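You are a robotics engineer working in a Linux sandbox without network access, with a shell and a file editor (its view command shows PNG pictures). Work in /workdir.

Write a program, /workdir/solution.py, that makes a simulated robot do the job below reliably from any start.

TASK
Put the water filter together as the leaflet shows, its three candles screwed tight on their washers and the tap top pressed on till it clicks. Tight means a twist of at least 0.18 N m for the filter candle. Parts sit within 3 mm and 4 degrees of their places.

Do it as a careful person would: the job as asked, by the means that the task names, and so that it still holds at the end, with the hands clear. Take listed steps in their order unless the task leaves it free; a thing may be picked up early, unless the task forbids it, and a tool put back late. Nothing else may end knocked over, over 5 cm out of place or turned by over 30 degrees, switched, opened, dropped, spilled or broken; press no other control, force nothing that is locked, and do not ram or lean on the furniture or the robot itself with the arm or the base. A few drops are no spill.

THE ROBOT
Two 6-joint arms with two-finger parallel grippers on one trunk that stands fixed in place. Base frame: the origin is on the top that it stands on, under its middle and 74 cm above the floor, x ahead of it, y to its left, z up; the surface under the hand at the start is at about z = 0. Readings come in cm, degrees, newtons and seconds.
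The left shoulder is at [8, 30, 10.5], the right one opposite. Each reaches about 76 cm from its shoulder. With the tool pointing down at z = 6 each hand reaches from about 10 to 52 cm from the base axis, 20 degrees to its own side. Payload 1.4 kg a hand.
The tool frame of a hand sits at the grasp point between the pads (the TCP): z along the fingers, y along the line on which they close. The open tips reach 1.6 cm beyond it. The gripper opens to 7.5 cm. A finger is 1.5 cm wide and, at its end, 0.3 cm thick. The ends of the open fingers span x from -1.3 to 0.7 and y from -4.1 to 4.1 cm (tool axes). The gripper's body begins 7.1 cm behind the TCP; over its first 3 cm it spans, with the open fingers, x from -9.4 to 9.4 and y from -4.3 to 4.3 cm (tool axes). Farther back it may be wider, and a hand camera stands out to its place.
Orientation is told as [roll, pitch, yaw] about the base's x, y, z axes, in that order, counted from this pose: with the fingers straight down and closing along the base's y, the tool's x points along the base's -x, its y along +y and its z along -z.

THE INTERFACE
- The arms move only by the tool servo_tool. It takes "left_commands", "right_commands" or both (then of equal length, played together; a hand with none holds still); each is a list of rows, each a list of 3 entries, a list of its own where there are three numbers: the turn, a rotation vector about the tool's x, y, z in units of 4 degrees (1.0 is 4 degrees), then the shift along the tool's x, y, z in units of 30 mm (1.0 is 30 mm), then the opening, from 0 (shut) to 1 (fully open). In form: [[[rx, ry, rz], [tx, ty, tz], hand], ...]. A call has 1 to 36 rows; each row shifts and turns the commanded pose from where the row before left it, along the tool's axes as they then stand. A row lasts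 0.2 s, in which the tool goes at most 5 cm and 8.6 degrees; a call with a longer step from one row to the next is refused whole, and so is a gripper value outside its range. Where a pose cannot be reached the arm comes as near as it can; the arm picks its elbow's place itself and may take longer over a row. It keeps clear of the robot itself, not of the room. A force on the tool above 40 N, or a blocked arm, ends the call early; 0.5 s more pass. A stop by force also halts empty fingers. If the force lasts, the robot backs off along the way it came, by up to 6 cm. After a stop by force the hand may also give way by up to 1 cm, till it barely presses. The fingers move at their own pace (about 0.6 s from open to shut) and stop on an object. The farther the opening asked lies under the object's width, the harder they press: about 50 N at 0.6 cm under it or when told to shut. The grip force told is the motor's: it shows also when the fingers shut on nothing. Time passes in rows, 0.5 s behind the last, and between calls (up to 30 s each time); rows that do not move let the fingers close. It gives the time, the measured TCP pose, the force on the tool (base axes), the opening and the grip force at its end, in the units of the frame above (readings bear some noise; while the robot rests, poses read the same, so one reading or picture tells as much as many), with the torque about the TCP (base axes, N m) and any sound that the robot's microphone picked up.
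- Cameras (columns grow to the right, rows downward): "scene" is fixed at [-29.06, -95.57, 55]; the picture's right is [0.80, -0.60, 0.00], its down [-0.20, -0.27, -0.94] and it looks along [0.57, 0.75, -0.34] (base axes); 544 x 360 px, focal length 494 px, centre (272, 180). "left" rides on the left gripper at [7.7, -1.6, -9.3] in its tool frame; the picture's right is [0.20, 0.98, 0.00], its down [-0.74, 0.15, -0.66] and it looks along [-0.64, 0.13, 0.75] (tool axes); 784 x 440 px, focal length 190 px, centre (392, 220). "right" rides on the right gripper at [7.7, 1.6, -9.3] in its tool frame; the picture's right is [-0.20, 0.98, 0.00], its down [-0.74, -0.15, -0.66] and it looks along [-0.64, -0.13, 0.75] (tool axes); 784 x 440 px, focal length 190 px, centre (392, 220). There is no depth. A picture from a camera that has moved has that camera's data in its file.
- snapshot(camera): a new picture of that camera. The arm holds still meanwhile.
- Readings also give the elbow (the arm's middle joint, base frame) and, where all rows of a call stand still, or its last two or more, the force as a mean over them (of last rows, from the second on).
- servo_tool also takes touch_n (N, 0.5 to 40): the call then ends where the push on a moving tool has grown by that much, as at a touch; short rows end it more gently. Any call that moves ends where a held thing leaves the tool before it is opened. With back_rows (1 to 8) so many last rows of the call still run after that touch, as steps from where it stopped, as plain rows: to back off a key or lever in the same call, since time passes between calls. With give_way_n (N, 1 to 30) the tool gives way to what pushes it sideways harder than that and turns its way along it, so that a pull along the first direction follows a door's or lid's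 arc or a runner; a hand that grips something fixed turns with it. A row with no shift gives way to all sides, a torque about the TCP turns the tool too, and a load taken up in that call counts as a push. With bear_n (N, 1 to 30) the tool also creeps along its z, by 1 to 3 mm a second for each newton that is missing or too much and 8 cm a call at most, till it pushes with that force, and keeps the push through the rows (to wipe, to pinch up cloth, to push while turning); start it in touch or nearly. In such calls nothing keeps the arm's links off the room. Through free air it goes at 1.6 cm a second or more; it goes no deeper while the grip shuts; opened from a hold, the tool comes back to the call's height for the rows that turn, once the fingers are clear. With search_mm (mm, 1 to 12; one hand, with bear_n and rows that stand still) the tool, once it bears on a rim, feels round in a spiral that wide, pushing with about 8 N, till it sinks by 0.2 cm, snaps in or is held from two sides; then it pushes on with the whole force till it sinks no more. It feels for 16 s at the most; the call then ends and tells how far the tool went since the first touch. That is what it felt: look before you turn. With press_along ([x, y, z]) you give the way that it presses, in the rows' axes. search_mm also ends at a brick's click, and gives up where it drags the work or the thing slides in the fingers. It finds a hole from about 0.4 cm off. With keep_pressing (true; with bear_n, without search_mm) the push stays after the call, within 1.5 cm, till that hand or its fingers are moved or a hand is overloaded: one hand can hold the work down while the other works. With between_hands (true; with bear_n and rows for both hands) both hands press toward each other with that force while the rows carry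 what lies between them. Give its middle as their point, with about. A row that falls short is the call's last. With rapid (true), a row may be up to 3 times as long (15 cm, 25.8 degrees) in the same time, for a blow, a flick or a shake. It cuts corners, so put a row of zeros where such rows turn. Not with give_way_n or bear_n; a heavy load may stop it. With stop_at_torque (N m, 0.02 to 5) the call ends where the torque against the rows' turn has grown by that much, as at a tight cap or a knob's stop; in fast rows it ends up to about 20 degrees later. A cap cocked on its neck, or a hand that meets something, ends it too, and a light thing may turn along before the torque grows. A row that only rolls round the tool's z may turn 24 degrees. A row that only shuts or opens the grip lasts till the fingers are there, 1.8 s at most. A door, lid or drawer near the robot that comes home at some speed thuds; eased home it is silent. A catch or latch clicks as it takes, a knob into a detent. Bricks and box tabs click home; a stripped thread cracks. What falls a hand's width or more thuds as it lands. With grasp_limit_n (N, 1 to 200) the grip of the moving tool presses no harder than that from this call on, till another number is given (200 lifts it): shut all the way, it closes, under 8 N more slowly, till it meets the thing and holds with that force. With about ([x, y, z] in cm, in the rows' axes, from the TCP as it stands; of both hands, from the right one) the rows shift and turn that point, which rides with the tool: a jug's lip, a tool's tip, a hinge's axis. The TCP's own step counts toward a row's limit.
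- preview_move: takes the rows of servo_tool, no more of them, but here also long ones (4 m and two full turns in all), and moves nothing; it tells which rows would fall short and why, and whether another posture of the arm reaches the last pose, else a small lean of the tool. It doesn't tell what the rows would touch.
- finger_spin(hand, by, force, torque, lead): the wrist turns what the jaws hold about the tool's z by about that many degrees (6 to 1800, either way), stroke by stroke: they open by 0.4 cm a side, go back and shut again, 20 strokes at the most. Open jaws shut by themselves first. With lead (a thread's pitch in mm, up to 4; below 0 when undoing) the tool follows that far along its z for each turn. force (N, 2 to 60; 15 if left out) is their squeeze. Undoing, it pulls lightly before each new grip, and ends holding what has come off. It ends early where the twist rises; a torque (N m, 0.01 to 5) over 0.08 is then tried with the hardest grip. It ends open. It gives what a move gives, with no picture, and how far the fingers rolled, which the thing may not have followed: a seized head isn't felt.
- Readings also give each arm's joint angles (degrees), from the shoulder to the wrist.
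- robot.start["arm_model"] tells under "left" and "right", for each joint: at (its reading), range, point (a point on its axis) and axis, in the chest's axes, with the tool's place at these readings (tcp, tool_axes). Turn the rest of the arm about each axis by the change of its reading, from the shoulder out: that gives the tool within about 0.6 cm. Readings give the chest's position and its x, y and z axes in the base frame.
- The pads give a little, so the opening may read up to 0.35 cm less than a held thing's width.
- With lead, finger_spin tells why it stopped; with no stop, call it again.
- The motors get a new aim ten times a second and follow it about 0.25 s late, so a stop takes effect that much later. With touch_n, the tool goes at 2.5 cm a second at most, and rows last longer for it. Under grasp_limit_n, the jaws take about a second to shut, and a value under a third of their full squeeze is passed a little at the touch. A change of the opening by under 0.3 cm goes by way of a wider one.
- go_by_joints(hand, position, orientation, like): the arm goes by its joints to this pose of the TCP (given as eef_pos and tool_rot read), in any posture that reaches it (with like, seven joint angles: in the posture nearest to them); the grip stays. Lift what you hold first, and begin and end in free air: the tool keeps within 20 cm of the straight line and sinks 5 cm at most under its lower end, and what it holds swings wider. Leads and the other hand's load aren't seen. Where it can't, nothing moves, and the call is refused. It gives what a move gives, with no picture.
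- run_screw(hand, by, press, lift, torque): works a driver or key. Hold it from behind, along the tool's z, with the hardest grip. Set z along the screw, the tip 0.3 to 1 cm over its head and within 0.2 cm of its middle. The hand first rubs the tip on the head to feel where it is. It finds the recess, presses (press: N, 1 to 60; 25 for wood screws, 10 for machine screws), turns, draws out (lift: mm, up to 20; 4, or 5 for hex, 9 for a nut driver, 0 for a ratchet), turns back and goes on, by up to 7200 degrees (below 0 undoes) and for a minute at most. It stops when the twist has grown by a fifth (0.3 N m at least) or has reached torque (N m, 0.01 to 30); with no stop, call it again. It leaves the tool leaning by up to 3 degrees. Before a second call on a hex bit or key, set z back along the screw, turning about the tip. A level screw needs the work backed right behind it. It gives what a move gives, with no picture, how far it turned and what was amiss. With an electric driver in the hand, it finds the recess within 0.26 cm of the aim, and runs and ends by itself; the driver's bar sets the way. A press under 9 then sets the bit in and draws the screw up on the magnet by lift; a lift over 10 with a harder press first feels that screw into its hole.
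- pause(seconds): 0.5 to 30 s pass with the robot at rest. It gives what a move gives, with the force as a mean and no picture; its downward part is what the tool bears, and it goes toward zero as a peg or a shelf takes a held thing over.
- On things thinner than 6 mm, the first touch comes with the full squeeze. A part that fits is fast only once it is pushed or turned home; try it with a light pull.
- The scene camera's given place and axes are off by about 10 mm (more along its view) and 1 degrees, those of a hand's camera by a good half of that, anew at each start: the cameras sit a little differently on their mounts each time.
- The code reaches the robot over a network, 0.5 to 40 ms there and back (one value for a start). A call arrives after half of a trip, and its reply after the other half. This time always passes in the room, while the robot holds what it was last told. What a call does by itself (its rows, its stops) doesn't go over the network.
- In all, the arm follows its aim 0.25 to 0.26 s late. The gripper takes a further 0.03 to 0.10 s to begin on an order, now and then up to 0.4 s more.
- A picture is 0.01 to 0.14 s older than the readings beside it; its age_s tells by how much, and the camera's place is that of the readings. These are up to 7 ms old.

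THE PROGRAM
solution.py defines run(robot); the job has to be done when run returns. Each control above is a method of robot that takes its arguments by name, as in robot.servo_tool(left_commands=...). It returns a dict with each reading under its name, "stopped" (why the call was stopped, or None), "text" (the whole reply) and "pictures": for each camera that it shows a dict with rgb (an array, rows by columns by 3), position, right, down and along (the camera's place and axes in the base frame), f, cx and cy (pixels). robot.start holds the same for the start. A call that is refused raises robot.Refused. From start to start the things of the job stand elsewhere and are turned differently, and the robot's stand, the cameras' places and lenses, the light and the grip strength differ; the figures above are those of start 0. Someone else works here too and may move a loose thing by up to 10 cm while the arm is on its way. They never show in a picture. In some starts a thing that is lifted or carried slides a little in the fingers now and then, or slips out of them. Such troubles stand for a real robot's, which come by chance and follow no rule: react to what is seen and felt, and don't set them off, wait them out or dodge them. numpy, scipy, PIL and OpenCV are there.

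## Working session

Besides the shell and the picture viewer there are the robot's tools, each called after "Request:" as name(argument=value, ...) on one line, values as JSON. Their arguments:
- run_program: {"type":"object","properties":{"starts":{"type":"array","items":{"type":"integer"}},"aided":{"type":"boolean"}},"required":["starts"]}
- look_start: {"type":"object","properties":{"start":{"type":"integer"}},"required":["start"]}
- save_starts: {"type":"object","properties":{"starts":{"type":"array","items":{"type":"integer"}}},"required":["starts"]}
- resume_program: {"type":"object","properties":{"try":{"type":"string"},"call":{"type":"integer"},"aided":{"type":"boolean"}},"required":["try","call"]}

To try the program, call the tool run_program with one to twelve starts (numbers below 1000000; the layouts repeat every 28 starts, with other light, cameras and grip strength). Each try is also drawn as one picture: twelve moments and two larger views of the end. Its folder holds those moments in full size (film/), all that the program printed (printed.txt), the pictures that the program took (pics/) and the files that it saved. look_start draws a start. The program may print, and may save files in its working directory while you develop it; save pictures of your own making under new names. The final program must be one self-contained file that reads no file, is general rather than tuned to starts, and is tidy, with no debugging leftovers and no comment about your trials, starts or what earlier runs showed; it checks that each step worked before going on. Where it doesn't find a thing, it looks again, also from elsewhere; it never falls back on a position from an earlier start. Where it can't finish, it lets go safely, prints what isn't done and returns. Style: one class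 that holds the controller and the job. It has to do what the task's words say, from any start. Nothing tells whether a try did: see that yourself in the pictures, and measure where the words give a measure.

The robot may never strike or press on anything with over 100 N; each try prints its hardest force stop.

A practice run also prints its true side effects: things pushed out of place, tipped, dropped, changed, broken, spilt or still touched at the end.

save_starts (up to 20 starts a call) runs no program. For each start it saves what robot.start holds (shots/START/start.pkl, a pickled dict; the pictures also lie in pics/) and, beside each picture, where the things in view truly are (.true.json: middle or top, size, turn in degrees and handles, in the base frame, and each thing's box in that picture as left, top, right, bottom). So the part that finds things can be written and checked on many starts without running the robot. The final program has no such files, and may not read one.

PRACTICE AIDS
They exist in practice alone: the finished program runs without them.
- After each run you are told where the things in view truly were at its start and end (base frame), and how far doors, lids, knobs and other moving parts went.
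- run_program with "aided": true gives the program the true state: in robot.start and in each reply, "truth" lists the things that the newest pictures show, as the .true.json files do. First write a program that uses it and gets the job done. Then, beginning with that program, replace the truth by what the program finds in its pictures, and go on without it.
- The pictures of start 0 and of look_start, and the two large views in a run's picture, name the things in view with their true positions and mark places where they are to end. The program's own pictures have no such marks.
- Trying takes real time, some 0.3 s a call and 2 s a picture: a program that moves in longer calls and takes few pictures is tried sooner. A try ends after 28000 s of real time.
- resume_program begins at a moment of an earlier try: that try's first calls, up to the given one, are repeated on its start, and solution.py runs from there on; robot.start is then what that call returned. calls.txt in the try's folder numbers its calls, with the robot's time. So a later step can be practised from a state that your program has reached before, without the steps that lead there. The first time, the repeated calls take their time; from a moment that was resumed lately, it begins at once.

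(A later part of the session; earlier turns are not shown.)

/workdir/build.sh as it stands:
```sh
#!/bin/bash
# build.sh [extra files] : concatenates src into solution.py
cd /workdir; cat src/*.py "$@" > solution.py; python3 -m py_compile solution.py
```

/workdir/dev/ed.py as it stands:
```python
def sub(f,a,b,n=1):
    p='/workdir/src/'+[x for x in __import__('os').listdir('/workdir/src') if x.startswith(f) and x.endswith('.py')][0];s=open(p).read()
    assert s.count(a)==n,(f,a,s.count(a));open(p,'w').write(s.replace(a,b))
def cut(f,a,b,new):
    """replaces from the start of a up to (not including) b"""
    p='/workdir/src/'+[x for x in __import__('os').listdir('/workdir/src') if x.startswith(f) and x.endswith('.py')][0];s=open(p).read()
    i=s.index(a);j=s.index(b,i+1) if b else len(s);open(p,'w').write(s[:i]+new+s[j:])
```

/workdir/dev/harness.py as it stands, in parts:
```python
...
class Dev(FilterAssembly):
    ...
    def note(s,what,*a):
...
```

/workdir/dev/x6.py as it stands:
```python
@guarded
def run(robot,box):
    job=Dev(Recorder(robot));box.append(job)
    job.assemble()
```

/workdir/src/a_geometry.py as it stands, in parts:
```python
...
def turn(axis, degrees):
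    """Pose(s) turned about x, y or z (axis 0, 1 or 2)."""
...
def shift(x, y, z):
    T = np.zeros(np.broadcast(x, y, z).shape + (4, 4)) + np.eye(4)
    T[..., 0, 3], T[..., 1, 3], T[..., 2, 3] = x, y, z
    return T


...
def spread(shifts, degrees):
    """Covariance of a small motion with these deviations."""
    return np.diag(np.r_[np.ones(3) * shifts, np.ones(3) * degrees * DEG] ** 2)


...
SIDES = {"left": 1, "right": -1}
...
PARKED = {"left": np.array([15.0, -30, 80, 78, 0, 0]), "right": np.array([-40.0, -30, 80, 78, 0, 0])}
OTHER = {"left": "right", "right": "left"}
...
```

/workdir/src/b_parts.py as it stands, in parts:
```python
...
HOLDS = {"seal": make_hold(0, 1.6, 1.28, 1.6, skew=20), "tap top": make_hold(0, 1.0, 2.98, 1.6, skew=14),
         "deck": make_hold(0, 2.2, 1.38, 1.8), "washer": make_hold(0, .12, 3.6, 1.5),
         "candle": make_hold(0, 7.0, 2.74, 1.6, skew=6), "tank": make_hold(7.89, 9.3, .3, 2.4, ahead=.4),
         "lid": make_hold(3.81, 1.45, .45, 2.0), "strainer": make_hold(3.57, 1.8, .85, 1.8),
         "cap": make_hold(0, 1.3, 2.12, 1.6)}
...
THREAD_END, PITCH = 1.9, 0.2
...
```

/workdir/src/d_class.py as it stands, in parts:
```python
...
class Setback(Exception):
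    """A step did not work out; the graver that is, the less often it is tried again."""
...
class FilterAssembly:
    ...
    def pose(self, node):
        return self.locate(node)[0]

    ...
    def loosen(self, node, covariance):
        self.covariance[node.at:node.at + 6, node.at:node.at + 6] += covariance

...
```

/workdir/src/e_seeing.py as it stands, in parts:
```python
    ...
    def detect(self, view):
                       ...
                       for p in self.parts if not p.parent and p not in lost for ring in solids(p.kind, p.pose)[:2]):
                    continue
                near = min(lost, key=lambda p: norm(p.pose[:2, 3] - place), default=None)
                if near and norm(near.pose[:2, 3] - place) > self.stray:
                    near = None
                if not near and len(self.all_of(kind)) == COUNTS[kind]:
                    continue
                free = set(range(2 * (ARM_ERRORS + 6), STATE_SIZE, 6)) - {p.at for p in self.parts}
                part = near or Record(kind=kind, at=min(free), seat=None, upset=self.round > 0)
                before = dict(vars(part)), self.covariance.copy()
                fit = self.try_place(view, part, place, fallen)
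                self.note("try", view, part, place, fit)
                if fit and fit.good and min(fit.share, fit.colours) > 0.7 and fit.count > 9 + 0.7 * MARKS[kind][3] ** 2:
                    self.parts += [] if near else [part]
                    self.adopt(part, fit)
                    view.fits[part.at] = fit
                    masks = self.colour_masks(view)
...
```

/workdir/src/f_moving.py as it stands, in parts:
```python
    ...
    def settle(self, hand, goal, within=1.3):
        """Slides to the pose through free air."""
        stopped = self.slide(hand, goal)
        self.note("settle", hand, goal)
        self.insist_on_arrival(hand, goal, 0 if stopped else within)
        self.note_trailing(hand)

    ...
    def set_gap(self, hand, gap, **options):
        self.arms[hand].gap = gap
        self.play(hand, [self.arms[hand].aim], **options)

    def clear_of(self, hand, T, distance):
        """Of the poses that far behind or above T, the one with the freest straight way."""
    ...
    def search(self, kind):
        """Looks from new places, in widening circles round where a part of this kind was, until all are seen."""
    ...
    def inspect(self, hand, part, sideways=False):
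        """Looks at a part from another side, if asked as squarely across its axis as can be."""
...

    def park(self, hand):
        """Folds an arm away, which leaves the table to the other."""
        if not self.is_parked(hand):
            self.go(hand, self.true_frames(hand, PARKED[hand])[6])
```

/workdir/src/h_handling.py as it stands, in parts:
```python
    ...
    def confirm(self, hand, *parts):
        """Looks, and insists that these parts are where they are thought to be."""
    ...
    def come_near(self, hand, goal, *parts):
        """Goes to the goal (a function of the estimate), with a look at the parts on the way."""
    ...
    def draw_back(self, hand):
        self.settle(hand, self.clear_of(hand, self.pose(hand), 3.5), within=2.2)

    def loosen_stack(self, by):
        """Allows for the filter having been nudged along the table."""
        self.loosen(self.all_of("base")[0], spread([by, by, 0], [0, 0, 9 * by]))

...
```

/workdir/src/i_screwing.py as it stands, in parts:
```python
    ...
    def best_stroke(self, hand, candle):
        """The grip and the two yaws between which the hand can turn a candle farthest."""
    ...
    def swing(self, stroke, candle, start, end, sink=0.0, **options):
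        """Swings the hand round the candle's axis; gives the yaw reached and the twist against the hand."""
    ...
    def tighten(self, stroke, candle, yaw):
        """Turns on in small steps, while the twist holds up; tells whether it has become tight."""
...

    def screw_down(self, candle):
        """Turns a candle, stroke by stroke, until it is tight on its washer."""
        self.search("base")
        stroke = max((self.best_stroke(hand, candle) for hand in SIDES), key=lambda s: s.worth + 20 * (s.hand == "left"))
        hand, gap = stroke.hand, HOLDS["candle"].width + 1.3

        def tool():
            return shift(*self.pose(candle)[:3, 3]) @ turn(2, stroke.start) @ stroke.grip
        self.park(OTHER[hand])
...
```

```bash
cd /workdir/dev && cat > _e.py <<'E'
from ed import *
cut('i_','    def screw_down(',None,'''    def screw(self, candle):
        """Turns a candle, stroke by stroke, until it is tight."""
        stroke = max((self.best_stroke(hand, candle) for hand in SIDES), key=lambda s: s.worth + 20 * (s.hand == "left"))
        hand, gap, turned = stroke.hand, HOLDS["candle"].width + 1.3, 0

        def tool():
            return shift(*self.pose(candle)[:3, 3]) @ turn(2, stroke.start) @ stroke.grip
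        self.park(OTHER[hand])
        self.arms[hand].gap = gap
        self.come_near(hand, lambda: self.clear_of(hand, tool(), 3), candle)
        while not candle.tight:
            if turned > 2400:
                raise Setback("the candle does not get tight", gravity=4)
            self.settle(hand, tool())
            self.set_gap(hand, 0)
            yaw, left = stroke.start, candle.pose[2, 3] - THREAD_END
            while yaw > stroke.end and not candle.tight:
                goal = max(yaw - 30, stroke.end) if left < 0.14 else stroke.end
                yaw, twist = self.swing(stroke, candle, yaw, goal, 0.1, stop_at_torque=0.25)
                if twist > 0.16:
                    yaw, candle.tight = self.tighten(stroke, candle, yaw)
            self.set_gap(hand, gap)
            turned += stroke.start - yaw
            candle.pose = shift(0, 0, -min(PITCH * (stroke.start - yaw) / 360, max(left, 0))) @ candle.pose
            self.loosen(candle, spread([0.01, 0.01, 0.04], 0.1))
            self.loosen_stack(0.4 if candle.tight else 0.05)
            if candle.tight:
                self.draw_back(hand)
            else:
                self.swing(stroke, candle, yaw, stroke.start)
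            self.confirm(hand, candle, candle.parent)
            self.note("stroke", turned, candle.pose[:3, 3])

    def screw_down(self, candle):
        """Screws a candle tight, and sees that it has come down on its washer."""
        self.search("base")
        if not candle.tight:
            self.screw(candle)
        for _ in range(2):
            self.inspect(self.busy_hand(), candle.parent)
        if candle.pose[2, 3] > THREAD_END + 0.2:
            candle.tight = False
            raise Setback("the candle binds above its washer")
''')
sub('e_','seat=None, upset=self.round > 0)','seat=None, upset=self.round > 0, tight=False)')
sub('f_','''    def park(self, hand):''','''    def busy_hand(self):
        return max(SIDES, key=lambda hand: norm(self.arms[hand].q - PARKED[hand]))

    def park(self, hand):''')
E
python3 _e.py; cd ..; ./build.sh dev/harness.py dev/x6.py && echo built
```

```text
built
```

Request:
run_program(starts=[75,78,79,80,81,82,83], aided=true)

```text
start 75: the program ran to its end; ended at 998 s after 606 calls; force stops 0; side effects: none; picture: runs/033_start75/film.png
truly, at the start (base frame, cm): water filter base middle [42.8, 24.6, 8.8], turned -91.0 degrees; tap seal middle [18.6, 28.0, 1.3], turned -104.0 degrees; candle deck middle [32.9, 54.5, 2.1], turned -90.0 degrees; sealing washer middle [35.7, 39.1, 0.4], turned -130.0 degrees; sealing washer middle [14.1, 5.9, 0.4], turned 69.0 degrees; sealing washer middle [23.7, 13.8, 0.4], turned -173.0 degrees; upper tank middle [56.4, 48.3, 5.6], turned -64.0 degrees; filter lid middle [30.7, -0.8, 1.4], turned -90.0 degrees; strainer cup middle [49.0, 7.9, 1.4], turned -88.0 degrees; filler cap middle [50.2, -3.9, 1.5], turned -91.0 degrees; tap top middle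 [32.6, 10.8, 1.6], turned -76.0 degrees; filter candle middle [26.6, 23.8, 4.2], turned 79.0 degrees; filter candle middle [17.6, 45.9, 4.2], turned 99.0 degrees; filter candle middle [16.0, 18.2, 4.2], turned -49.0 degrees; idli mould middle [46.5, -22.3, 2.1], turned -110.0 degrees; steamer hood middle [51.0, -40.0, 8.8], turned -90.0 degrees
truly, at the end (base frame, cm): water filter base middle [42.2, 25.6, 8.8], turned -101.0 degrees; candle deck middle [44.8, 25.1, 17.4], turned -101.0 degrees; upper tank middle [44.1, 25.3, 22.0], turned -86.0 degrees; filter lid middle [44.1, 25.3, 28.3], turned -44.0 degrees; strainer cup middle [44.1, 25.3, 29.3], turned -68.0 degrees; filler cap middle [44.1, 25.3, 31.5], turned -57.0 degrees; tap top middle [32.0, 27.6, 8.7], turned -76.0 degrees; filter candle middle [39.8, 26.1, 21.4], turned -62.0 degrees; idli mould middle [27.9, -39.0, 2.1], turned -90.0 degrees; peg block middle [23.2, -61.0, 0.8], turned -90.0 degrees; steamer hood middle [51.0, -40.0, 8.8], turned -90.0 degrees; steamer dish middle [37.5, -56.0, 7.9], turned -90.0 degrees; idli mould middle [30.0, -23.3, 2.1], turned -55.0 degrees
The water filter is put together.

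start 78: the program ran to its end; ended at 905 s after 572 calls; force stops 0; side effects: none; picture: runs/033_start78/film.png
truly, at the start (base frame, cm): water filter base middle [36.0, 12.5, 8.8], turned -91.0 degrees; candle deck middle [27.6, 39.6, 2.1], turned -179.0 degrees; sealing washer middle [19.3, -7.1, 0.4], turned 44.0 degrees; sealing washer middle [6.8, 5.6, 0.4], turned -175.0 degrees; sealing washer middle [17.1, 2.5, 0.4], turned -27.0 degrees; upper tank middle [49.0, 35.1, 5.6], turned 104.0 degrees; filter lid middle [25.5, -20.5, 1.4], turned -90.0 degrees; strainer cup middle [42.1, -7.5, 1.4], turned -38.0 degrees; filler cap middle [41.4, -19.7, 1.5], turned -102.0 degrees; tap top middle [9.8, -13.0, 1.6], turned 39.0 degrees; filter candle middle [15.0, 24.5, 4.2], turned -66.0 degrees; filter candle middle [57.2, 18.8, 4.2], turned 139.0 degrees; filter candle middle [15.8, 10.5, 4.2], turned -16.0 degrees; idli mould middle [41.5, -37.3, 2.1], turned -110.0 degrees; idli mould middle [25.0, -38.3, 2.1], turned -55.0 degrees; steamer hood middle [46.0, -55.0, 8.8], turned -90.0 degrees
truly, at the end (base frame, cm): water filter base middle [35.9, 13.4, 8.8], turned -97.0 degrees; candle deck middle [37.3, 12.4, 17.4], turned 143.0 degrees; upper tank middle [37.8, 13.1, 22.0], turned 70.0 degrees; filter lid middle [37.9, 13.0, 28.3], turned -58.0 degrees; strainer cup middle [37.9, 13.1, 29.3], turned -36.0 degrees; filler cap middle [37.9, 13.2, 31.5], turned -78.0 degrees; tap top middle [25.6, 14.6, 8.7], turned 107.0 degrees; filter candle middle [33.6, 13.6, 21.4], turned -141.0 degrees; filter candle middle [40.3, 16.5, 21.4], turned 130.0 degrees; idli mould middle [25.0, -38.3, 2.1], turned -55.0 degrees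; idli mould middle [22.9, -54.0, 2.1], turned -90.0 degrees; steamer hood middle [46.0, -55.0, 8.8], turned -90.0 degrees; idli mould middle [41.5, -37.3, 2.1], turned -110.0 degrees; post knob middle [18.0, -67.0, 1.1], turned -90.0 degrees
The water filter is put together.

start 79: the program ran to its end; ended at 839 s after 554 calls; force stops 0; side effects: none; picture: runs/033_start79/film.png
truly, at the start (base frame, cm): water filter base middle [39.7, 15.0, 8.8], turned -90.0 degrees; tap seal middle [54.6, 5.5, 1.3], turned 156.0 degrees; candle deck middle [32.9, 44.5, 2.1], turned -90.0 degrees; sealing washer middle [17.2, 3.9, 0.4], turned 138.0 degrees; sealing washer middle [19.9, 19.2, 0.4], turned 51.0 degrees; sealing washer middle [30.0, -2.2, 0.4], turned -5.0 degrees; upper tank middle [53.6, 37.5, 5.6], turned -97.0 degrees; filter lid middle [31.8, -15.4, 1.4], turned -90.0 degrees; strainer cup middle [50.2, -3.2, 1.4], turned -90.0 degrees; filler cap middle [50.5, -14.4, 1.5], turned -93.0 degrees; tap top middle [11.7, -13.0, 1.6], turned 151.0 degrees; filter candle middle [14.7, 41.3, 4.2], turned 88.0 degrees; filter candle middle [32.2, 30.3, 4.2], turned 161.0 degrees; filter candle middle [60.6, 23.3, 4.2], turned -109.0 degrees; idli mould middle [46.5, -32.3, 2.1], turned -110.0 degrees; idli mould middle [30.0, -33.3, 2.1], turned -55.0 degrees
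truly, at the end (base frame, cm): water filter base middle [39.6, 15.8, 8.8], turned -96.0 degrees; candle deck middle [42.3, 15.5, 17.4], turned -97.0 degrees; upper tank middle [41.5, 15.6, 22.0], turned -127.0 degrees; filter lid middle [41.5, 15.6, 28.3], turned -57.0 degrees; strainer cup middle [41.5, 15.6, 29.3], turned -95.0 degrees; filler cap middle [41.5, 15.6, 31.5], turned -74.0 degrees; tap top middle [29.3, 17.0, 8.7], turned -125.0 degrees; filter candle middle [37.2, 16.1, 21.4], turned -52.0 degrees; filter candle middle [43.1, 11.8, 21.4], turned 117.0 degrees; filter candle middle [43.9, 19.0, 21.4], turned -124.0 degrees; idli mould middle [27.9, -49.0, 2.1], turned -90.0 degrees; idli mould middle [30.0, -33.3, 2.1], turned -55.0 degrees; post knob middle [23.0, -62.0, 1.1], turned -90.0 degrees; steamer hood middle [51.0, -50.0, 8.8], turned -90.0 degrees; steamer dish middle [37.5, -66.0, 7.9], turned -90.0 degrees; idli mould middle [46.5, -32.3, 2.1], turned -110.0 degrees
The water filter is put together.

start 80: the program ran to its end; ended at 923 s after 582 calls; force stops 0; side effects: none; picture: runs/033_start80/film.png
truly, at the start (base frame, cm): water filter base middle [35.5, 4.2, 8.8], turned -96.0 degrees; candle deck middle [31.9, 35.2, 2.1], turned 94.0 degrees; sealing washer middle [33.4, 20.8, 0.4], turned 166.0 degrees; sealing washer middle [23.4, -10.9, 0.4], turned 124.0 degrees; upper tank middle [54.5, 30.3, 5.6], turned 27.0 degrees; filter lid middle [30.5, -25.5, 1.4], turned -90.0 degrees; strainer cup middle [45.3, -13.1, 1.4], turned -103.0 degrees; filler cap middle [44.2, -24.4, 1.5], turned -1.0 degrees; tap top middle [56.2, 12.1, 1.6], turned 81.0 degrees; filter candle middle [18.2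, -18.8, 4.2], turned 4.0 degrees; filter candle middle [14.9, 16.5, 4.2], turned 123.0 degrees; filter candle middle [13.7, 8.4, 4.2], turned 76.0 degrees; idli mould middle [46.5, -42.3, 2.1], turned -110.0 degrees; idli mould middle [30.0, -43.3, 2.1], turned -55.0 degrees; water filter leaflet middle [67.1, -14.5, 13.3], turned -89.0 degrees; steamer hood middle [51.0, -60.0, 8.8], turned -90.0 degrees
truly, at the end (base frame, cm): water filter base middle [35.7, 5.1, 8.8], turned -105.0 degrees; candle deck middle [37.2, 5.4, 17.4], turned 15.0 degrees; sealing washer middle [33.4, 5.8, 16.8], turned 13.0 degrees; sealing washer middle [38.5, 0.6, 16.8], turned 151.0 degrees; upper tank middle [37.5, 4.7, 22.0], turned -15.0 degrees; filter lid middle [37.5, 4.6, 28.3], turned -67.0 degrees; strainer cup middle [37.5, 4.6, 29.3], turned -140.0 degrees; filler cap middle [37.5, 4.5, 31.5], turned 39.0 degrees; tap top middle [25.6, 7.8, 8.7], turned 73.0 degrees; filter candle middle [38.5, 0.5, 21.4], turned 21.0 degrees; filter candle middle [33.4, 5.7, 21.4], turned 75.0 degrees; filter candle middle [40.4, 7.5, 21.4], turned 112.0 degrees; idli mould middle [30.0, -43.3, 2.1], turned -55.0 degrees; idli mould middle [27.9, -59.0, 2.1], turned -90.0 degrees; steamer hood middle [51.0, -60.0, 8.8], turned -90.0 degrees; idli mould middle [46.5, -42.3, 2.1], turned -110.0 degrees
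The water filter is put together.

start 81: the program ran to its end; ended at 914 s after 592 calls; force stops 0; side effects: none; picture: runs/033_start81/film.png
truly, at the start (base frame, cm): water filter base middle [41.6, 5.8, 8.8], turned -94.0 degrees; tap seal middle [59.2, 10.4, 1.3], turned -77.0 degrees; candle deck middle [24.0, 37.2, 2.1], turned -168.0 degrees; sealing washer middle [6.2, -11.3, 0.4], turned -155.0 degrees; sealing washer middle [24.8, -2.6, 0.4], turned 51.0 degrees; sealing washer middle [17.0, -12.5, 0.4], turned -64.0 degrees; upper tank middle [59.8, 31.1, 5.6], turned -128.0 degrees; filter lid middle [30.5, -25.5, 1.4], turned -90.0 degrees; strainer cup middle [35.9, -11.3, 1.4], turned -92.0 degrees; filler cap middle [49.1, -23.9, 1.5], turned -91.0 degrees; tap top middle [22.7, -10.2, 1.6], turned -96.0 degrees; filter candle middle [15.9, 21.1, 4.2], turned -129.0 degrees; filter candle middle [33.5, 20.6, 4.2], turned 107.0 degrees; filter candle middle [22.7, 6.4, 4.2], turned -83.0 degrees; idli mould middle [46.5, -42.3, 2.1], turned -110.0 degrees; idli mould middle [30.0, -43.3, 2.1], turned -55.0 degrees
truly, at the end (base frame, cm): water filter base middle [41.5, 7.5, 8.8], turned -107.0 degrees; candle deck middle [43.0, 7.8, 17.4], turned 13.0 degrees; upper tank middle [43.3, 7.0, 22.0], turned -160.0 degrees; filter lid middle [43.2, 7.0, 28.3], turned -49.0 degrees; strainer cup middle [43.2, 6.9, 29.3], turned -67.0 degrees; filler cap middle [43.1, 6.9, 31.5], turned -21.0 degrees; tap top middle [31.5, 10.5, 8.7], turned -71.0 degrees; filter candle middle [39.2, 8.2, 21.4], turned -178.0 degrees; filter candle middle [44.2, 2.9, 21.4], turned 62.0 degrees; filter candle middle [46.3, 9.8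, 21.4], turned -78.0 degrees; idli mould middle [30.0, -43.3, 2.1], turned -55.0 degrees; idli mould middle [27.9, -59.0, 2.1], turned -90.0 degrees; steamer hood middle [51.0, -60.0, 8.8], turned -90.0 degrees; idli mould middle [46.5, -42.3, 2.1], turned -110.0 degrees
The water filter is put together.

start 82: the program ran to its end; ended at 1114 s after 479 calls; force stops 0; side effects: none; picture: runs/033_start82/film.png
truly, at the start (base frame, cm): water filter base middle [40.4, 14.7, 8.8], turned -88.0 degrees; candle deck middle [31.3, 45.4, 2.1], turned -92.0 degrees; sealing washer middle [19.7, 1.2, 0.4], turned -141.0 degrees; sealing washer middle [17.5, 10.0, 0.4], turned -56.0 degrees; sealing washer middle [18.3, 19.3, 0.4], turned -92.0 degrees; upper tank middle [55.2, 42.8, 5.6], turned 146.0 degrees; filter lid middle [31.8, -14.9, 1.4], turned -93.0 degrees; strainer cup middle [46.8, -1.6, 1.4], turned 83.0 degrees; filler cap middle [48.4, -13.5, 1.5], turned -81.0 degrees; tap top middle [13.0, -7.0, 1.6], turned -9.0 degrees; filter candle middle [16.6, 27.5, 4.2], turned 33.0 degrees; filter candle middle [37.1, 29.6, 4.2], turned -107.0 degrees; filter candle middle [6.9, 6.7, 4.2], turned -175.0 degrees; idli mould middle [46.5, -32.3, 2.1], turned -110.0 degrees; idli mould middle [30.0, -33.3, 2.1], turned -55.0 degrees; steamer hood middle [51.0, -50.0, 8.8], turned -90.0 degrees
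truly, at the end (base frame, cm): water filter base middle [39.7, 12.2, 8.8], turned -87.0 degrees; candle deck middle [42.4, 12.2, 17.4], turned -87.0 degrees; sealing washer middle [43.9, 8.6, 16.8], turned -105.0 degrees; sealing washer middle [43.4, 15.9, 16.8], turned -53.0 degrees; sealing washer middle [37.3, 12.0, 16.8], turned -145.0 degrees; upper tank middle [55.2, 42.8, 5.6], turned 146.0 degrees; filter lid middle [31.8, -14.9, 1.4], turned -93.0 degrees; strainer cup middle [46.8, -1.6, 1.4], turned 83.0 degrees; filler cap middle [48.4, -13.5, 1.5], turned -81.0 degrees; tap top middle [29.4, 11.6, 8.7], turned 95.0 degrees; filter candle middle [16.6, 27.5, 4.2], turned 33.0 degrees; filter candle middle [43.8, 8.6, 21.4], turned -139.0 degrees; filter candle middle [6.9, 6.7, 4.2], turned -175.0 degrees; idli mould middle [27.9, -49.0, 2.1], turned -90.0 degrees; idli mould middle [30.0, -33.3, 2.1], turned -55.0 degrees; steamer hood middle [51.0, -50.0, 8.8], turned -90.0 degrees
Not fitted: candle, candle, candle, tank, lid, strainer, cap (the base is not where it was).

start 83: the program ran to its end; ended at 939 s after 581 calls; force stops 0; side effects: none; picture: runs/033_start83/film.png
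truly, at the start (base frame, cm): water filter base middle [39.7, 5.0, 8.8], turned -90.0 degrees; tap seal middle [54.8, -27.9, 1.3], turned 21.0 degrees; candle deck middle [31.3, 33.9, 2.1], turned -83.0 degrees; sealing washer middle [13.4, 18.8, 0.4], turned 50.0 degrees; sealing washer middle [21.3, 15.8, 0.4], turned 134.0 degrees; sealing washer middle [30.5, -8.4, 0.4], turned -122.0 degrees; upper tank middle [56.3, 29.7, 5.6], turned 150.0 degrees; filter lid middle [30.5, -25.5, 1.4], turned -90.0 degrees; strainer cup middle [42.5, -10.6, 1.4], turned -109.0 degrees; filler cap middle [45.9, -23.4, 1.5], turned 72.0 degrees; filter candle middle [23.0, 4.4, 4.2], turned 78.0 degrees; filter candle middle [35.2, 19.2, 4.2], turned 117.0 degrees; idli mould middle [46.5, -42.3, 2.1], turned -110.0 degrees; idli mould middle [30.0, -43.3, 2.1], turned -55.0 degrees; water filter leaflet middle [66.8, -16.0, 13.3], turned -90.0 degrees; steamer hood middle [51.0, -60.0, 8.8], turned -90.0 degrees
truly, at the end (base frame, cm): water filter base middle [39.3, 5.5, 8.8], turned -97.0 degrees; candle deck middle [41.9, 5.2, 17.4], turned -97.0 degrees; upper tank middle [41.1, 5.2, 22.0], turned 114.0 degrees; filter lid middle [41.1, 5.2, 28.3], turned -67.0 degrees; strainer cup middle [41.0, 5.2, 29.3], turned -154.0 degrees; filler cap middle [41.0, 5.2, 31.5], turned 109.0 degrees; tap top middle [28.9, 6.7, 8.7], turned -86.0 degrees; filter candle middle [42.7, 1.4, 21.4], turned 81.0 degrees; filter candle middle [43.6, 8.6, 21.4], turned -161.0 degrees; filter candle middle [36.9, 5.8, 21.4], turned 76.0 degrees; idli mould middle [30.0, -43.3, 2.1], turned -55.0 degrees; idli mould middle [27.9, -59.0, 2.1], turned -90.0 degrees; idli mould middle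 [46.5, -42.3, 2.1], turned -110.0 degrees; steamer hood middle [51.0, -60.0, 8.8], turned -90.0 degrees; post knob middle [23.0, -72.0, 1.1], turned -90.0 degrees
The water filter is put together.
```

```bash
cd /workdir; ls; wc -l src/*; ls runs | tail -20; cat dev/s.sh
```

```text
__pycache__
build.sh
dev
pics
runs
shots
solution.py
src
start0
v
   204 src/a_geometry.py
   183 src/b_parts.py
   264 src/c_vision.py
   130 src/d_class.py
   301 src/e_seeing.py
   344 src/f_moving.py
   156 src/g_planning.py
   175 src/h_handling.py
    78 src/i_screwing.py
   138 src/j_job.py
  1973 total
027_start14
027_start18
027_start20
027_start21
028_start22
028_start25
028_start26
029_start70
029_start73
029_start74
029_start75
029_start76
029_start77
033_start75
033_start78
033_start79
033_start80
033_start81
033_start82
033_start83
#!/bin/bash
# summary of setbacks for a batch
cd /workdir; for d in runs/$1_*; do echo "== $d $(tail -1 $d/printed.txt | cut -c1-100)"; grep -E "${2:-SETBACK|MOVED|STOPPED [^N]}" $d/notes.txt | grep -v "STOPPED.*torque" | sed "s/'//g" | cut -c1-200; done
```

```bash
cd /workdir; dev/s.sh 033; ls runs/033_start82 | head -30; tail -80 runs/033_start82/notes.txt
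```

```text
== runs/033_start75 The water filter is put together.
86 SETBACK the washer is not where it was [place, fetch, pick, come_near, confirm]
158 SETBACK the washer needs another grip [place]
532 servo_tool HEARD None STOPPED stopped in row 11 (left hand): the held thing left the tool; the commanded pose is now the measured one
532 SETBACK the strainer has slipped out of the fingers [place, hover, come_near, go, play]
== runs/033_start78 The water filter is put together.
134 SETBACK the left hand was held up [place, fetch, pick, settle, insist_on_arrival]
480 SETBACK the left hand was held up [screw_down, screw, draw_back, settle, insist_on_arrival]
== runs/033_start79 The water filter is put together.
115 SETBACK the washer is not where it was [place, fetch, pick, come_near, confirm]
== runs/033_start80 The water filter is put together.
== runs/033_start81 The water filter is put together.
== runs/033_start82 Not fitted: candle, candle, candle, tank, lid, strainer, cap (the base is not where it was).
19 MOVED tap seal [25.2, 29.8, 1.3] [19.3, 35.0, 0.7] -170.0 -132.0 90 ([25.08, 30.83, 6.81], [21.47, -43.05, 35.57])
21 SETBACK the seal is not where it was [place, fetch, pick, come_near, confirm]
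284 MOVED water filter base [40.9, 14.4, 9.3] [42.2, 13.5, 10.5] -87.0 -83.0 11 ([49.77, 10.12, 28.03], [21.46, -42.95, 35.44])
285 MOVED water filter base [42.2, 13.5, 10.5] [40.3, 13.7, 8.8] -83.0 -83.0 0 ([50.16, 10.46, 27.64], [21.46, -42.95, 35.44])
286 MOVED water filter base [40.3, 13.7, 8.8] [40.2, 12.6, 9.1] -83.0 -90.0 2 ([42.79, 11.45, 26.95], [21.45, -42.96, 35.44])
287 SETBACK the base is not where it was [screw_down, screw, confirm]
327 SETBACK the base is nowhere to be seen [screw_down, search]
370 SETBACK the base is not where it was [screw_down, screw, come_near, confirm]
413 SETBACK the base is not where it was [screw_down, screw, come_near, confirm]
454 SETBACK the base is not where it was [screw_down, screw, come_near, confirm]
478 SETBACK the base is not where it was [screw_down, screw, come_near, confirm]
== runs/033_start83 The water filter is put together.
152 SETBACK the right hand did not arrive (out of reach) [place, fetch, pick, come_near, go]
526 SETBACK the strainer has slipped out of the fingers [place, fetch, pick, settle, slide, play]
538 SETBACK no free path for the left hand [place, hover, come_near, go]
calls.txt
ck_0.pkl
ck_1.pkl
ck_2.pkl
ck_3.pkl
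ck_4.pkl
ck_5.pkl
ck_6.pkl
ck_end.pkl
ck_s21.pkl
ck_s287.pkl
ck_s327.pkl
ck_s370.pkl
ck_s413.pkl
ck_s454.pkl
ck_s478.pkl
film
film.png
lk_0015.pkl
lk_0017.pkl
lk_0021.pkl
lk_0270.pkl
lk_0276.pkl
lk_0287.pkl
lk_0323.pkl
lk_0325.pkl
lk_0327.pkl
lk_0365.pkl
lk_0367.pkl
lk_0370.pkl
327 look right 
327 SETBACK the base is nowhere to be seen ['screw_down', 'search']
checkpoint s327 call 327
329 look left 
331 look right 
333 look left base n149 sh0.18 col0.73 sur2 m12:0.50 BAD; deck n68 sh0.27 col0.88 sur5 m11:0.17 BAD; candle n55 sh0.24 col0.82 sur5 BAD; strainer n18 sh0.29 col0.94 sur0 BAD; tap top n29 sh0.00 col0.03 sur0 BAD; washer n12 sh0.14 col0.33 sur0 BAD; washer n16 sh0.12 col0.24 sur0 BAD
335 look right base n194 sh0.09 col0.87 sur6 m27:0.07 BAD; deck n72 sh0.33 col0.78 sur8 BAD; candle n39 sh0.49 col0.90 sur9 BAD; tank n8 sh0.22 col0.48 sur0 BAD; washer n10 sh0.33 col0.88 sur1 BAD
337 look left base n73 sh0.05 col0.67 sur1 m8:0.00 BAD
339 look left 
341 look right base n74 sh0.17 col0.74 sur12 m18:0.40 BAD; deck n39 sh0.38 col0.96 sur4 BAD; tap top n22 sh0.00 col0.37 sur0 BAD
343 look left 
345 look right base n103 sh0.33 col0.89 sur20 m8:0.20 BAD; deck n33 sh0.54 col0.90 sur3 BAD; candle n63 sh0.15 col0.90 sur2 BAD; tank n20 sh0.52 col0.40 sur0 BAD
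347 look right base n115 sh0.08 col0.86 sur1 m24:0.20 BAD; deck n34 sh0.47 col1.00 sur9 BAD; tap top n32 sh0.06 col0.38 sur0 BAD
349 look right base n24 sh0.50 col1.00 sur13 m6:0.50 BAD; tap top n12 sh0.00 col0.17 sur0 BAD
351 look right base n38 sh0.39 col0.83 sur18 BAD
353 look right 
356 look left base n55 sh0.06 col0.52 sur7 BAD; deck n9 sh0.00 col1.00 sur0 BAD
359 look left 
361 look right base n37 sh0.13 col0.89 sur20 m6:0.29 BAD
363 look right base n147 sh0.17 col0.87 sur10 m24:0.30 BAD; deck n70 sh0.44 col0.98 sur7 m4:0.67 BAD; tap top n28 sh0.00 col0.53 sur0 BAD; washer n10 sh0.31 col0.67 sur0 BAD
365 look right base n44 sh0.30 col0.88 sur10 BAD; deck n15 sh0.12 col0.60 sur1 BAD
367 look right tap top n9 sh0.31 col0.91 sur0 BAD
370 look left deck n54 sh0.04 col0.72 sur4 m11:0.00 BAD; candle n96 sh0.22 col0.85 sur6 BAD; washer n15 sh0.40 col0.38 sur1 BAD; washer n17 sh0.50 col0.66 sur11 BAD
370 SETBACK the base is not where it was ['screw_down', 'screw', 'come_near', 'confirm']
checkpoint s370 call 370
372 look left deck n50 sh0.21 col0.75 sur7 m10:0.00 BAD; candle n77 sh0.21 col0.84 sur1 BAD; washer n15 sh0.33 col0.42 sur0 BAD; washer n34 sh0.31 col0.62 sur2 BAD
374 look left base n115 sh0.14 col0.67 sur2 m12:0.00 BAD; deck n28 sh0.12 col0.96 sur1 m9:0.00 BAD; tap top n26 sh0.00 col0.13 sur0 BAD
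376 look right base n182 sh0.10 col0.89 sur7 m31:0.32 BAD; deck n71 sh0.38 col0.93 sur12 BAD; candle n41 sh0.46 col0.91 sur7 BAD; tank n23 sh0.61 col0.49 sur0 BAD; tap top n8 sh0.00 col0.54 sur0 BAD
378 look left base n79 sh0.10 col0.67 sur5 m10:0.00 BAD
380 look left 
382 look right base n148 sh0.32 col0.88 sur46 m21:0.14 BAD; deck n60 sh0.25 col0.76 sur11 BAD; candle n40 sh0.25 col0.90 sur6 BAD; tank n11 sh0.62 col0.54 sur0 BAD; washer n12 sh0.35 col0.57 sur0 BAD; candle n9 sh0.00 col1.00 sur0 BAD
384 look right base n28 sh0.45 col1.00 sur17 m7:0.31 BAD; tap top n11 sh0.00 col0.18 sur0 BAD
386 look left 
388 look right base n111 sh0.13 col0.90 sur8 m23:0.32 BAD; deck n32 sh0.46 col1.00 sur4 BAD; tap top n32 sh0.06 col0.43 sur0 BAD
390 look right base n99 sh0.24 col0.91 sur23 m5:0.57 BAD; deck n34 sh0.50 col0.88 sur3 BAD; candle n58 sh0.47 col0.94 sur15 BAD
392 look right 
395 look left base n56 sh0.10 col0.52 sur6 m4:0.00 BAD; deck n9 sh0.00 col1.00 sur0 BAD
397 look left base n83 sh0.24 col0.68 sur10 m7:0.00 BAD; deck n65 sh0.32 col0.95 sur3 m7:0.44 BAD; tap top n24 sh0.00 col0.13 sur0 BAD; washer n12 sh0.35 col0.43 sur1 BAD
399 look right 
402 look left 
404 look left base n69 sh0.21 col0.71 sur10 m4:0.00 BAD; deck n19 sh0.42 col1.00 sur0 BAD; cap n12 sh0.59 col0.57 sur0 BAD
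407 look right base n36 sh0.46 col0.84 sur11 BAD
409 look right 
413 look left deck n59 sh0.09 col0.74 sur12 m10:0.00 BAD; candle n97 sh0.20 col0.86 sur7 BAD; washer n14 sh0.25 col0.44 sur1 BAD; washer n17 sh0.50 col0.65 sur12 BAD
413 SETBACK the base is not where it was ['screw_down', 'screw', 'come_near', 'confirm']
checkpoint s413 call 413
415 look left base n22 sh0.17 col0.71 sur3 m14:0.00 BAD; deck n63 sh0.17 col0.87 sur3 m11:0.00 BAD; candle n76 sh0.19 col0.83 sur1 BAD; washer n19 sh0.43 col0.65 sur1 BAD
417 look left base n118 sh0.16 col0.69 sur7 m14:0.00 BAD; deck n24 sh0.21 col0.92 sur1 m5:0.00 BAD; tap top n26 sh0.00 col0.19 sur0 BAD
419 look right base n167 sh0.11 col0.87 sur10 m25:0.28 BAD; deck n78 sh0.34 col0.88 sur11 BAD; candle n44 sh0.44 col0.90 sur6 BAD; tank n22 sh0.71 col0.50 sur0 BAD; tap top n9 sh0.00 col0.63 sur0 BAD
421 look left base n51 sh0.15 col0.70 sur3 BAD
423 look left 
425 look right base n127 sh0.21 col0.82 sur21 m15:0.40 BAD; deck n56 sh0.24 col0.83 sur10 BAD; candle n41 sh0.16 col0.89 sur6 BAD; tank n10 sh0.67 col0.55 sur0 BAD
427 look right base n96 sh0.28 col0.94 sur20 BAD; deck n31 sh0.49 col0.90 sur2 BAD; candle n64 sh0.50 col0.95 sur13 BAD
429 look right base n42 sh0.46 col1.00 sur54 m7:0.62 BAD; tap top n10 sh0.18 col0.23 sur0 BAD
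431 look left 
433 look right base n100 sh0.11 col0.88 sur3 m27:0.28 BAD; deck n32 sh0.43 col1.00 sur3 BAD; tap top n34 sh0.06 col0.52 sur2 BAD
436 look right 
439 look left base n57 sh0.09 col0.52 sur6 m5:0.00 BAD; deck n9 sh0.00 col1.00 sur0 BAD
441 look left base n80 sh0.33 col0.68 sur10 m6:0.00 BAD; deck n67 sh0.30 col0.93 sur2 m10:0.46 BAD; tap top n22 sh0.00 col0.21 sur0 BAD; washer n15 sh0.11 col0.42 sur0 BAD
443 look right 
446 look left 
449 look right base n36 sh0.44 col0.89 sur14 BAD
451 look right 
454 look left deck n57 sh0.06 col0.78 sur1 m11:0.15 BAD; candle n102 sh0.10 col0.88 sur1 BAD; washer n15 sh0.32 col0.49 sur3 BAD; washer n38 sh0.10 col0.53 sur2 BAD
454 SETBACK the base is not where it was ['screw_down', 'screw', 'come_near', 'confirm']
checkpoint s454 call 454
456 look left base n8 sh0.00 col1.00 sur0 m7:0.00 BAD; deck n38 sh0.26 col0.76 sur3 m6:0.25 BAD; candle n65 sh0.06 col0.88 sur5 BAD; washer n17 sh0.11 col0.63 sur2 BAD
458 look left base n123 sh0.18 col0.70 sur8 m15:0.00 BAD; deck n31 sh0.11 col0.96 sur1 m10:0.00 BAD; tap top n26 sh0.07 col0.27 sur2 BAD
460 look right base n170 sh0.13 col0.87 sur8 m23:0.22 BAD; deck n71 sh0.41 col0.88 sur11 BAD; candle n47 sh0.50 col0.91 sur5 BAD; tap top n8 sh0.00 col0.64 sur0 BAD
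462 look left base n62 sh0.12 col0.67 sur5 BAD
464 look left 
466 look right base n133 sh0.16 col0.85 sur22 m16:0.36 BAD; deck n51 sh0.24 col0.78 sur8 BAD; candle n43 sh0.19 col0.90 sur6 BAD; tank n12 sh0.74 col0.55 sur0 BAD
468 look right base n33 sh0.83 col0.94 sur61 m8:0.93 BAD; tap top n9 sh0.20 col0.09 sur0 BAD
470 look left 
472 look right base n97 sh0.09 col0.85 sur0 m27:0.24 BAD; deck n31 sh0.43 col1.00 sur2 BAD; tap top n34 sh0.06 col0.52 sur0 BAD
474 look right base n189 sh0.43 col0.91 sur45 m38:0.05 BAD; candle n41 sh0.53 col0.91 sur7 BAD; tap top n24 sh0.08 col0.50 sur0 BAD; washer n8 sh0.36 col0.67 sur1 BAD
478 look left deck n59 sh0.15 col0.80 sur2 m13:0.12 BAD; candle n103 sh0.12 col0.88 sur5 BAD; washer n15 sh0.32 col0.47 sur3 BAD; washer n33 sh0.11 col0.58 sur1 BAD
478 SETBACK the base is not where it was ['screw_down', 'screw', 'come_near', 'confirm']
checkpoint s478 call 478
checkpoint end call 479
```

```bash
cd /workdir; grep -n "" runs/033_start82/notes.txt | awk -F: '$1>0' | grep -E "^[0-9]+:(2[6-9][0-9]) " | cut -c1-330
```

```text
194:261 swing -90 0.03 [-1.6, -0.3, 0.4] (-137.0, 17.4, 1) (-88.0, 1)
195:263 swing 30 -0.03 [-1.3, 2.9, -1.3] (-137.0, 17.4, 0) (-88.0, 0)
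196:264 look left deck n44 sh0.89 col1.00 sur1 m6:0.50 ok; candle n114 sh0.78 col0.97 sur1 ok; washer n11 sh0.95 col0.97 sur2 ok; washer n23 sh0.86 col0.99 sur0 ok
197:264 stroke 720.0 [ 2.07 -3.67  2.12]
198:267 swing -90 0.04 [-2.9, -0.8, 0.3] (102.0, 17.3, 0) (-88.0, 0)
199:269 swing 30 -0.04 [-1.0, 3.2, -1.9] (102.0, 17.3, 0) (-88.0, 0)
200:270 look left deck n48 sh0.83 col1.00 sur3 m7:0.73 ok; candle n113 sh0.73 col0.97 sur1 ok; washer n12 sh0.96 col0.95 sur1 ok; washer n25 sh0.87 col0.99 sur1 ok
201:270 stroke 840.0 [ 2.07 -3.67  2.05]
202:273 swing -90 0.04 [-0.4, 0.5, 1.0] (-18.0, 17.3, 1) (-88.0, 1)
203:275 swing 30 -0.01 [-1.0, 2.4, -1.0] (-18.0, 17.3, 0) (-88.0, 0)
204:276 look left deck n43 sh0.78 col1.00 sur2 m6:0.55 ok; candle n110 sh0.74 col0.97 sur1 ok; washer n11 sh1.00 col0.96 sur1 ok; washer n25 sh0.85 col0.99 sur1 ok
205:276 stroke 960.0 [ 2.06 -3.67  1.98]
206:279 swing 0 0.02 [0.2, -1.3, 1.0] (-47.0, 17.3, 0) (-88.0, 0)
207:280 swing -30 0.05 [-0.5, 0.1, -1.0] (-78.0, 17.3, 1) (-88.0, 1)
208:281 swing -60 -0.02 [-2.7, 1.4, -1.6] (-108.0, 17.3, 1) (-88.0, 1)
209:282 swing -90 0.19 [-3.2, 0.0, -0.3] (-139.0, 17.2, 1) (-88.0, 1)
210:283 swing -93 0.02 [-11.0, -1.4, -1.3] (-139.0, 17.3, 3) (-87.0, 3)
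211:284 MOVED water filter base [40.9, 14.4, 9.3] [42.2, 13.5, 10.5] -87.0 -83.0 11 ([49.77, 10.12, 28.03], [21.46, -42.95, 35.44])
212:284 swing -96 0.01 [-3.6, -1.9, -1.3] (-135.0, 17.3, 12) (-84.0, 12)
213:285 MOVED water filter base [42.2, 13.5, 10.5] [40.3, 13.7, 8.8] -83.0 -83.0 0 ([50.16, 10.46, 27.64], [21.46, -42.95, 35.44])
214:286 MOVED water filter base [40.3, 13.7, 8.8] [40.2, 12.6, 9.1] -83.0 -90.0 2 ([42.79, 11.45, 26.95], [21.45, -42.96, 35.44])
215:286 swing 30 -0.13 [-3.4, 2.1, 2.2] (-143.0, 17.3, 4) (-90.0, 4)
216:287 look left deck n47 sh0.17 col0.74 sur2 m12:0.15 BAD; candle n85 sh0.11 col0.86 sur0 BAD; washer n9 sh0.20 col0.26 sur0 BAD; washer n30 sh0.12 col0.83 sur0 BAD
217:287 SETBACK the base is not where it was ['screw_down', 'screw', 'confirm']
219:289 look left deck n33 sh0.17 col0.80 sur1 m5:0.00 BAD; candle n74 sh0.07 col0.90 sur0 BAD; washer n9 sh0.20 col0.60 sur0 BAD
220:291 look left base n126 sh0.16 col0.68 sur4 m15:0.30 BAD; deck n72 sh0.20 col0.87 sur8 m13:0.14 BAD; candle n61 sh0.19 col0.83 sur5 BAD; strainer n14 sh0.35 col0.98 sur0 BAD; tap top n27 sh0.00 col0.02 sur0 BAD; washer n12 sh0.14 col0.35 sur0 BAD; washer n18 sh0.10 col0.24 sur0 BAD
221:293 look right base n194 sh0.11 col0.86 sur6 m26:0.07 BAD; deck n73 sh0.32 col0.89 sur9 BAD; candle n39 sh0.49 col0.90 sur9 BAD; tank n26 sh0.59 col0.49 sur0 BAD; tap top n8 sh0.00 col0.48 sur0 BAD
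222:295 look left base n76 sh0.05 col0.65 sur0 m9:0.00 BAD
223:297 look left 
224:299 look right base n72 sh0.20 col0.76 sur10 m18:0.40 BAD; deck n37 sh0.58 col0.95 sur10 BAD; tap top n22 sh0.09 col0.38 sur1 BAD
```

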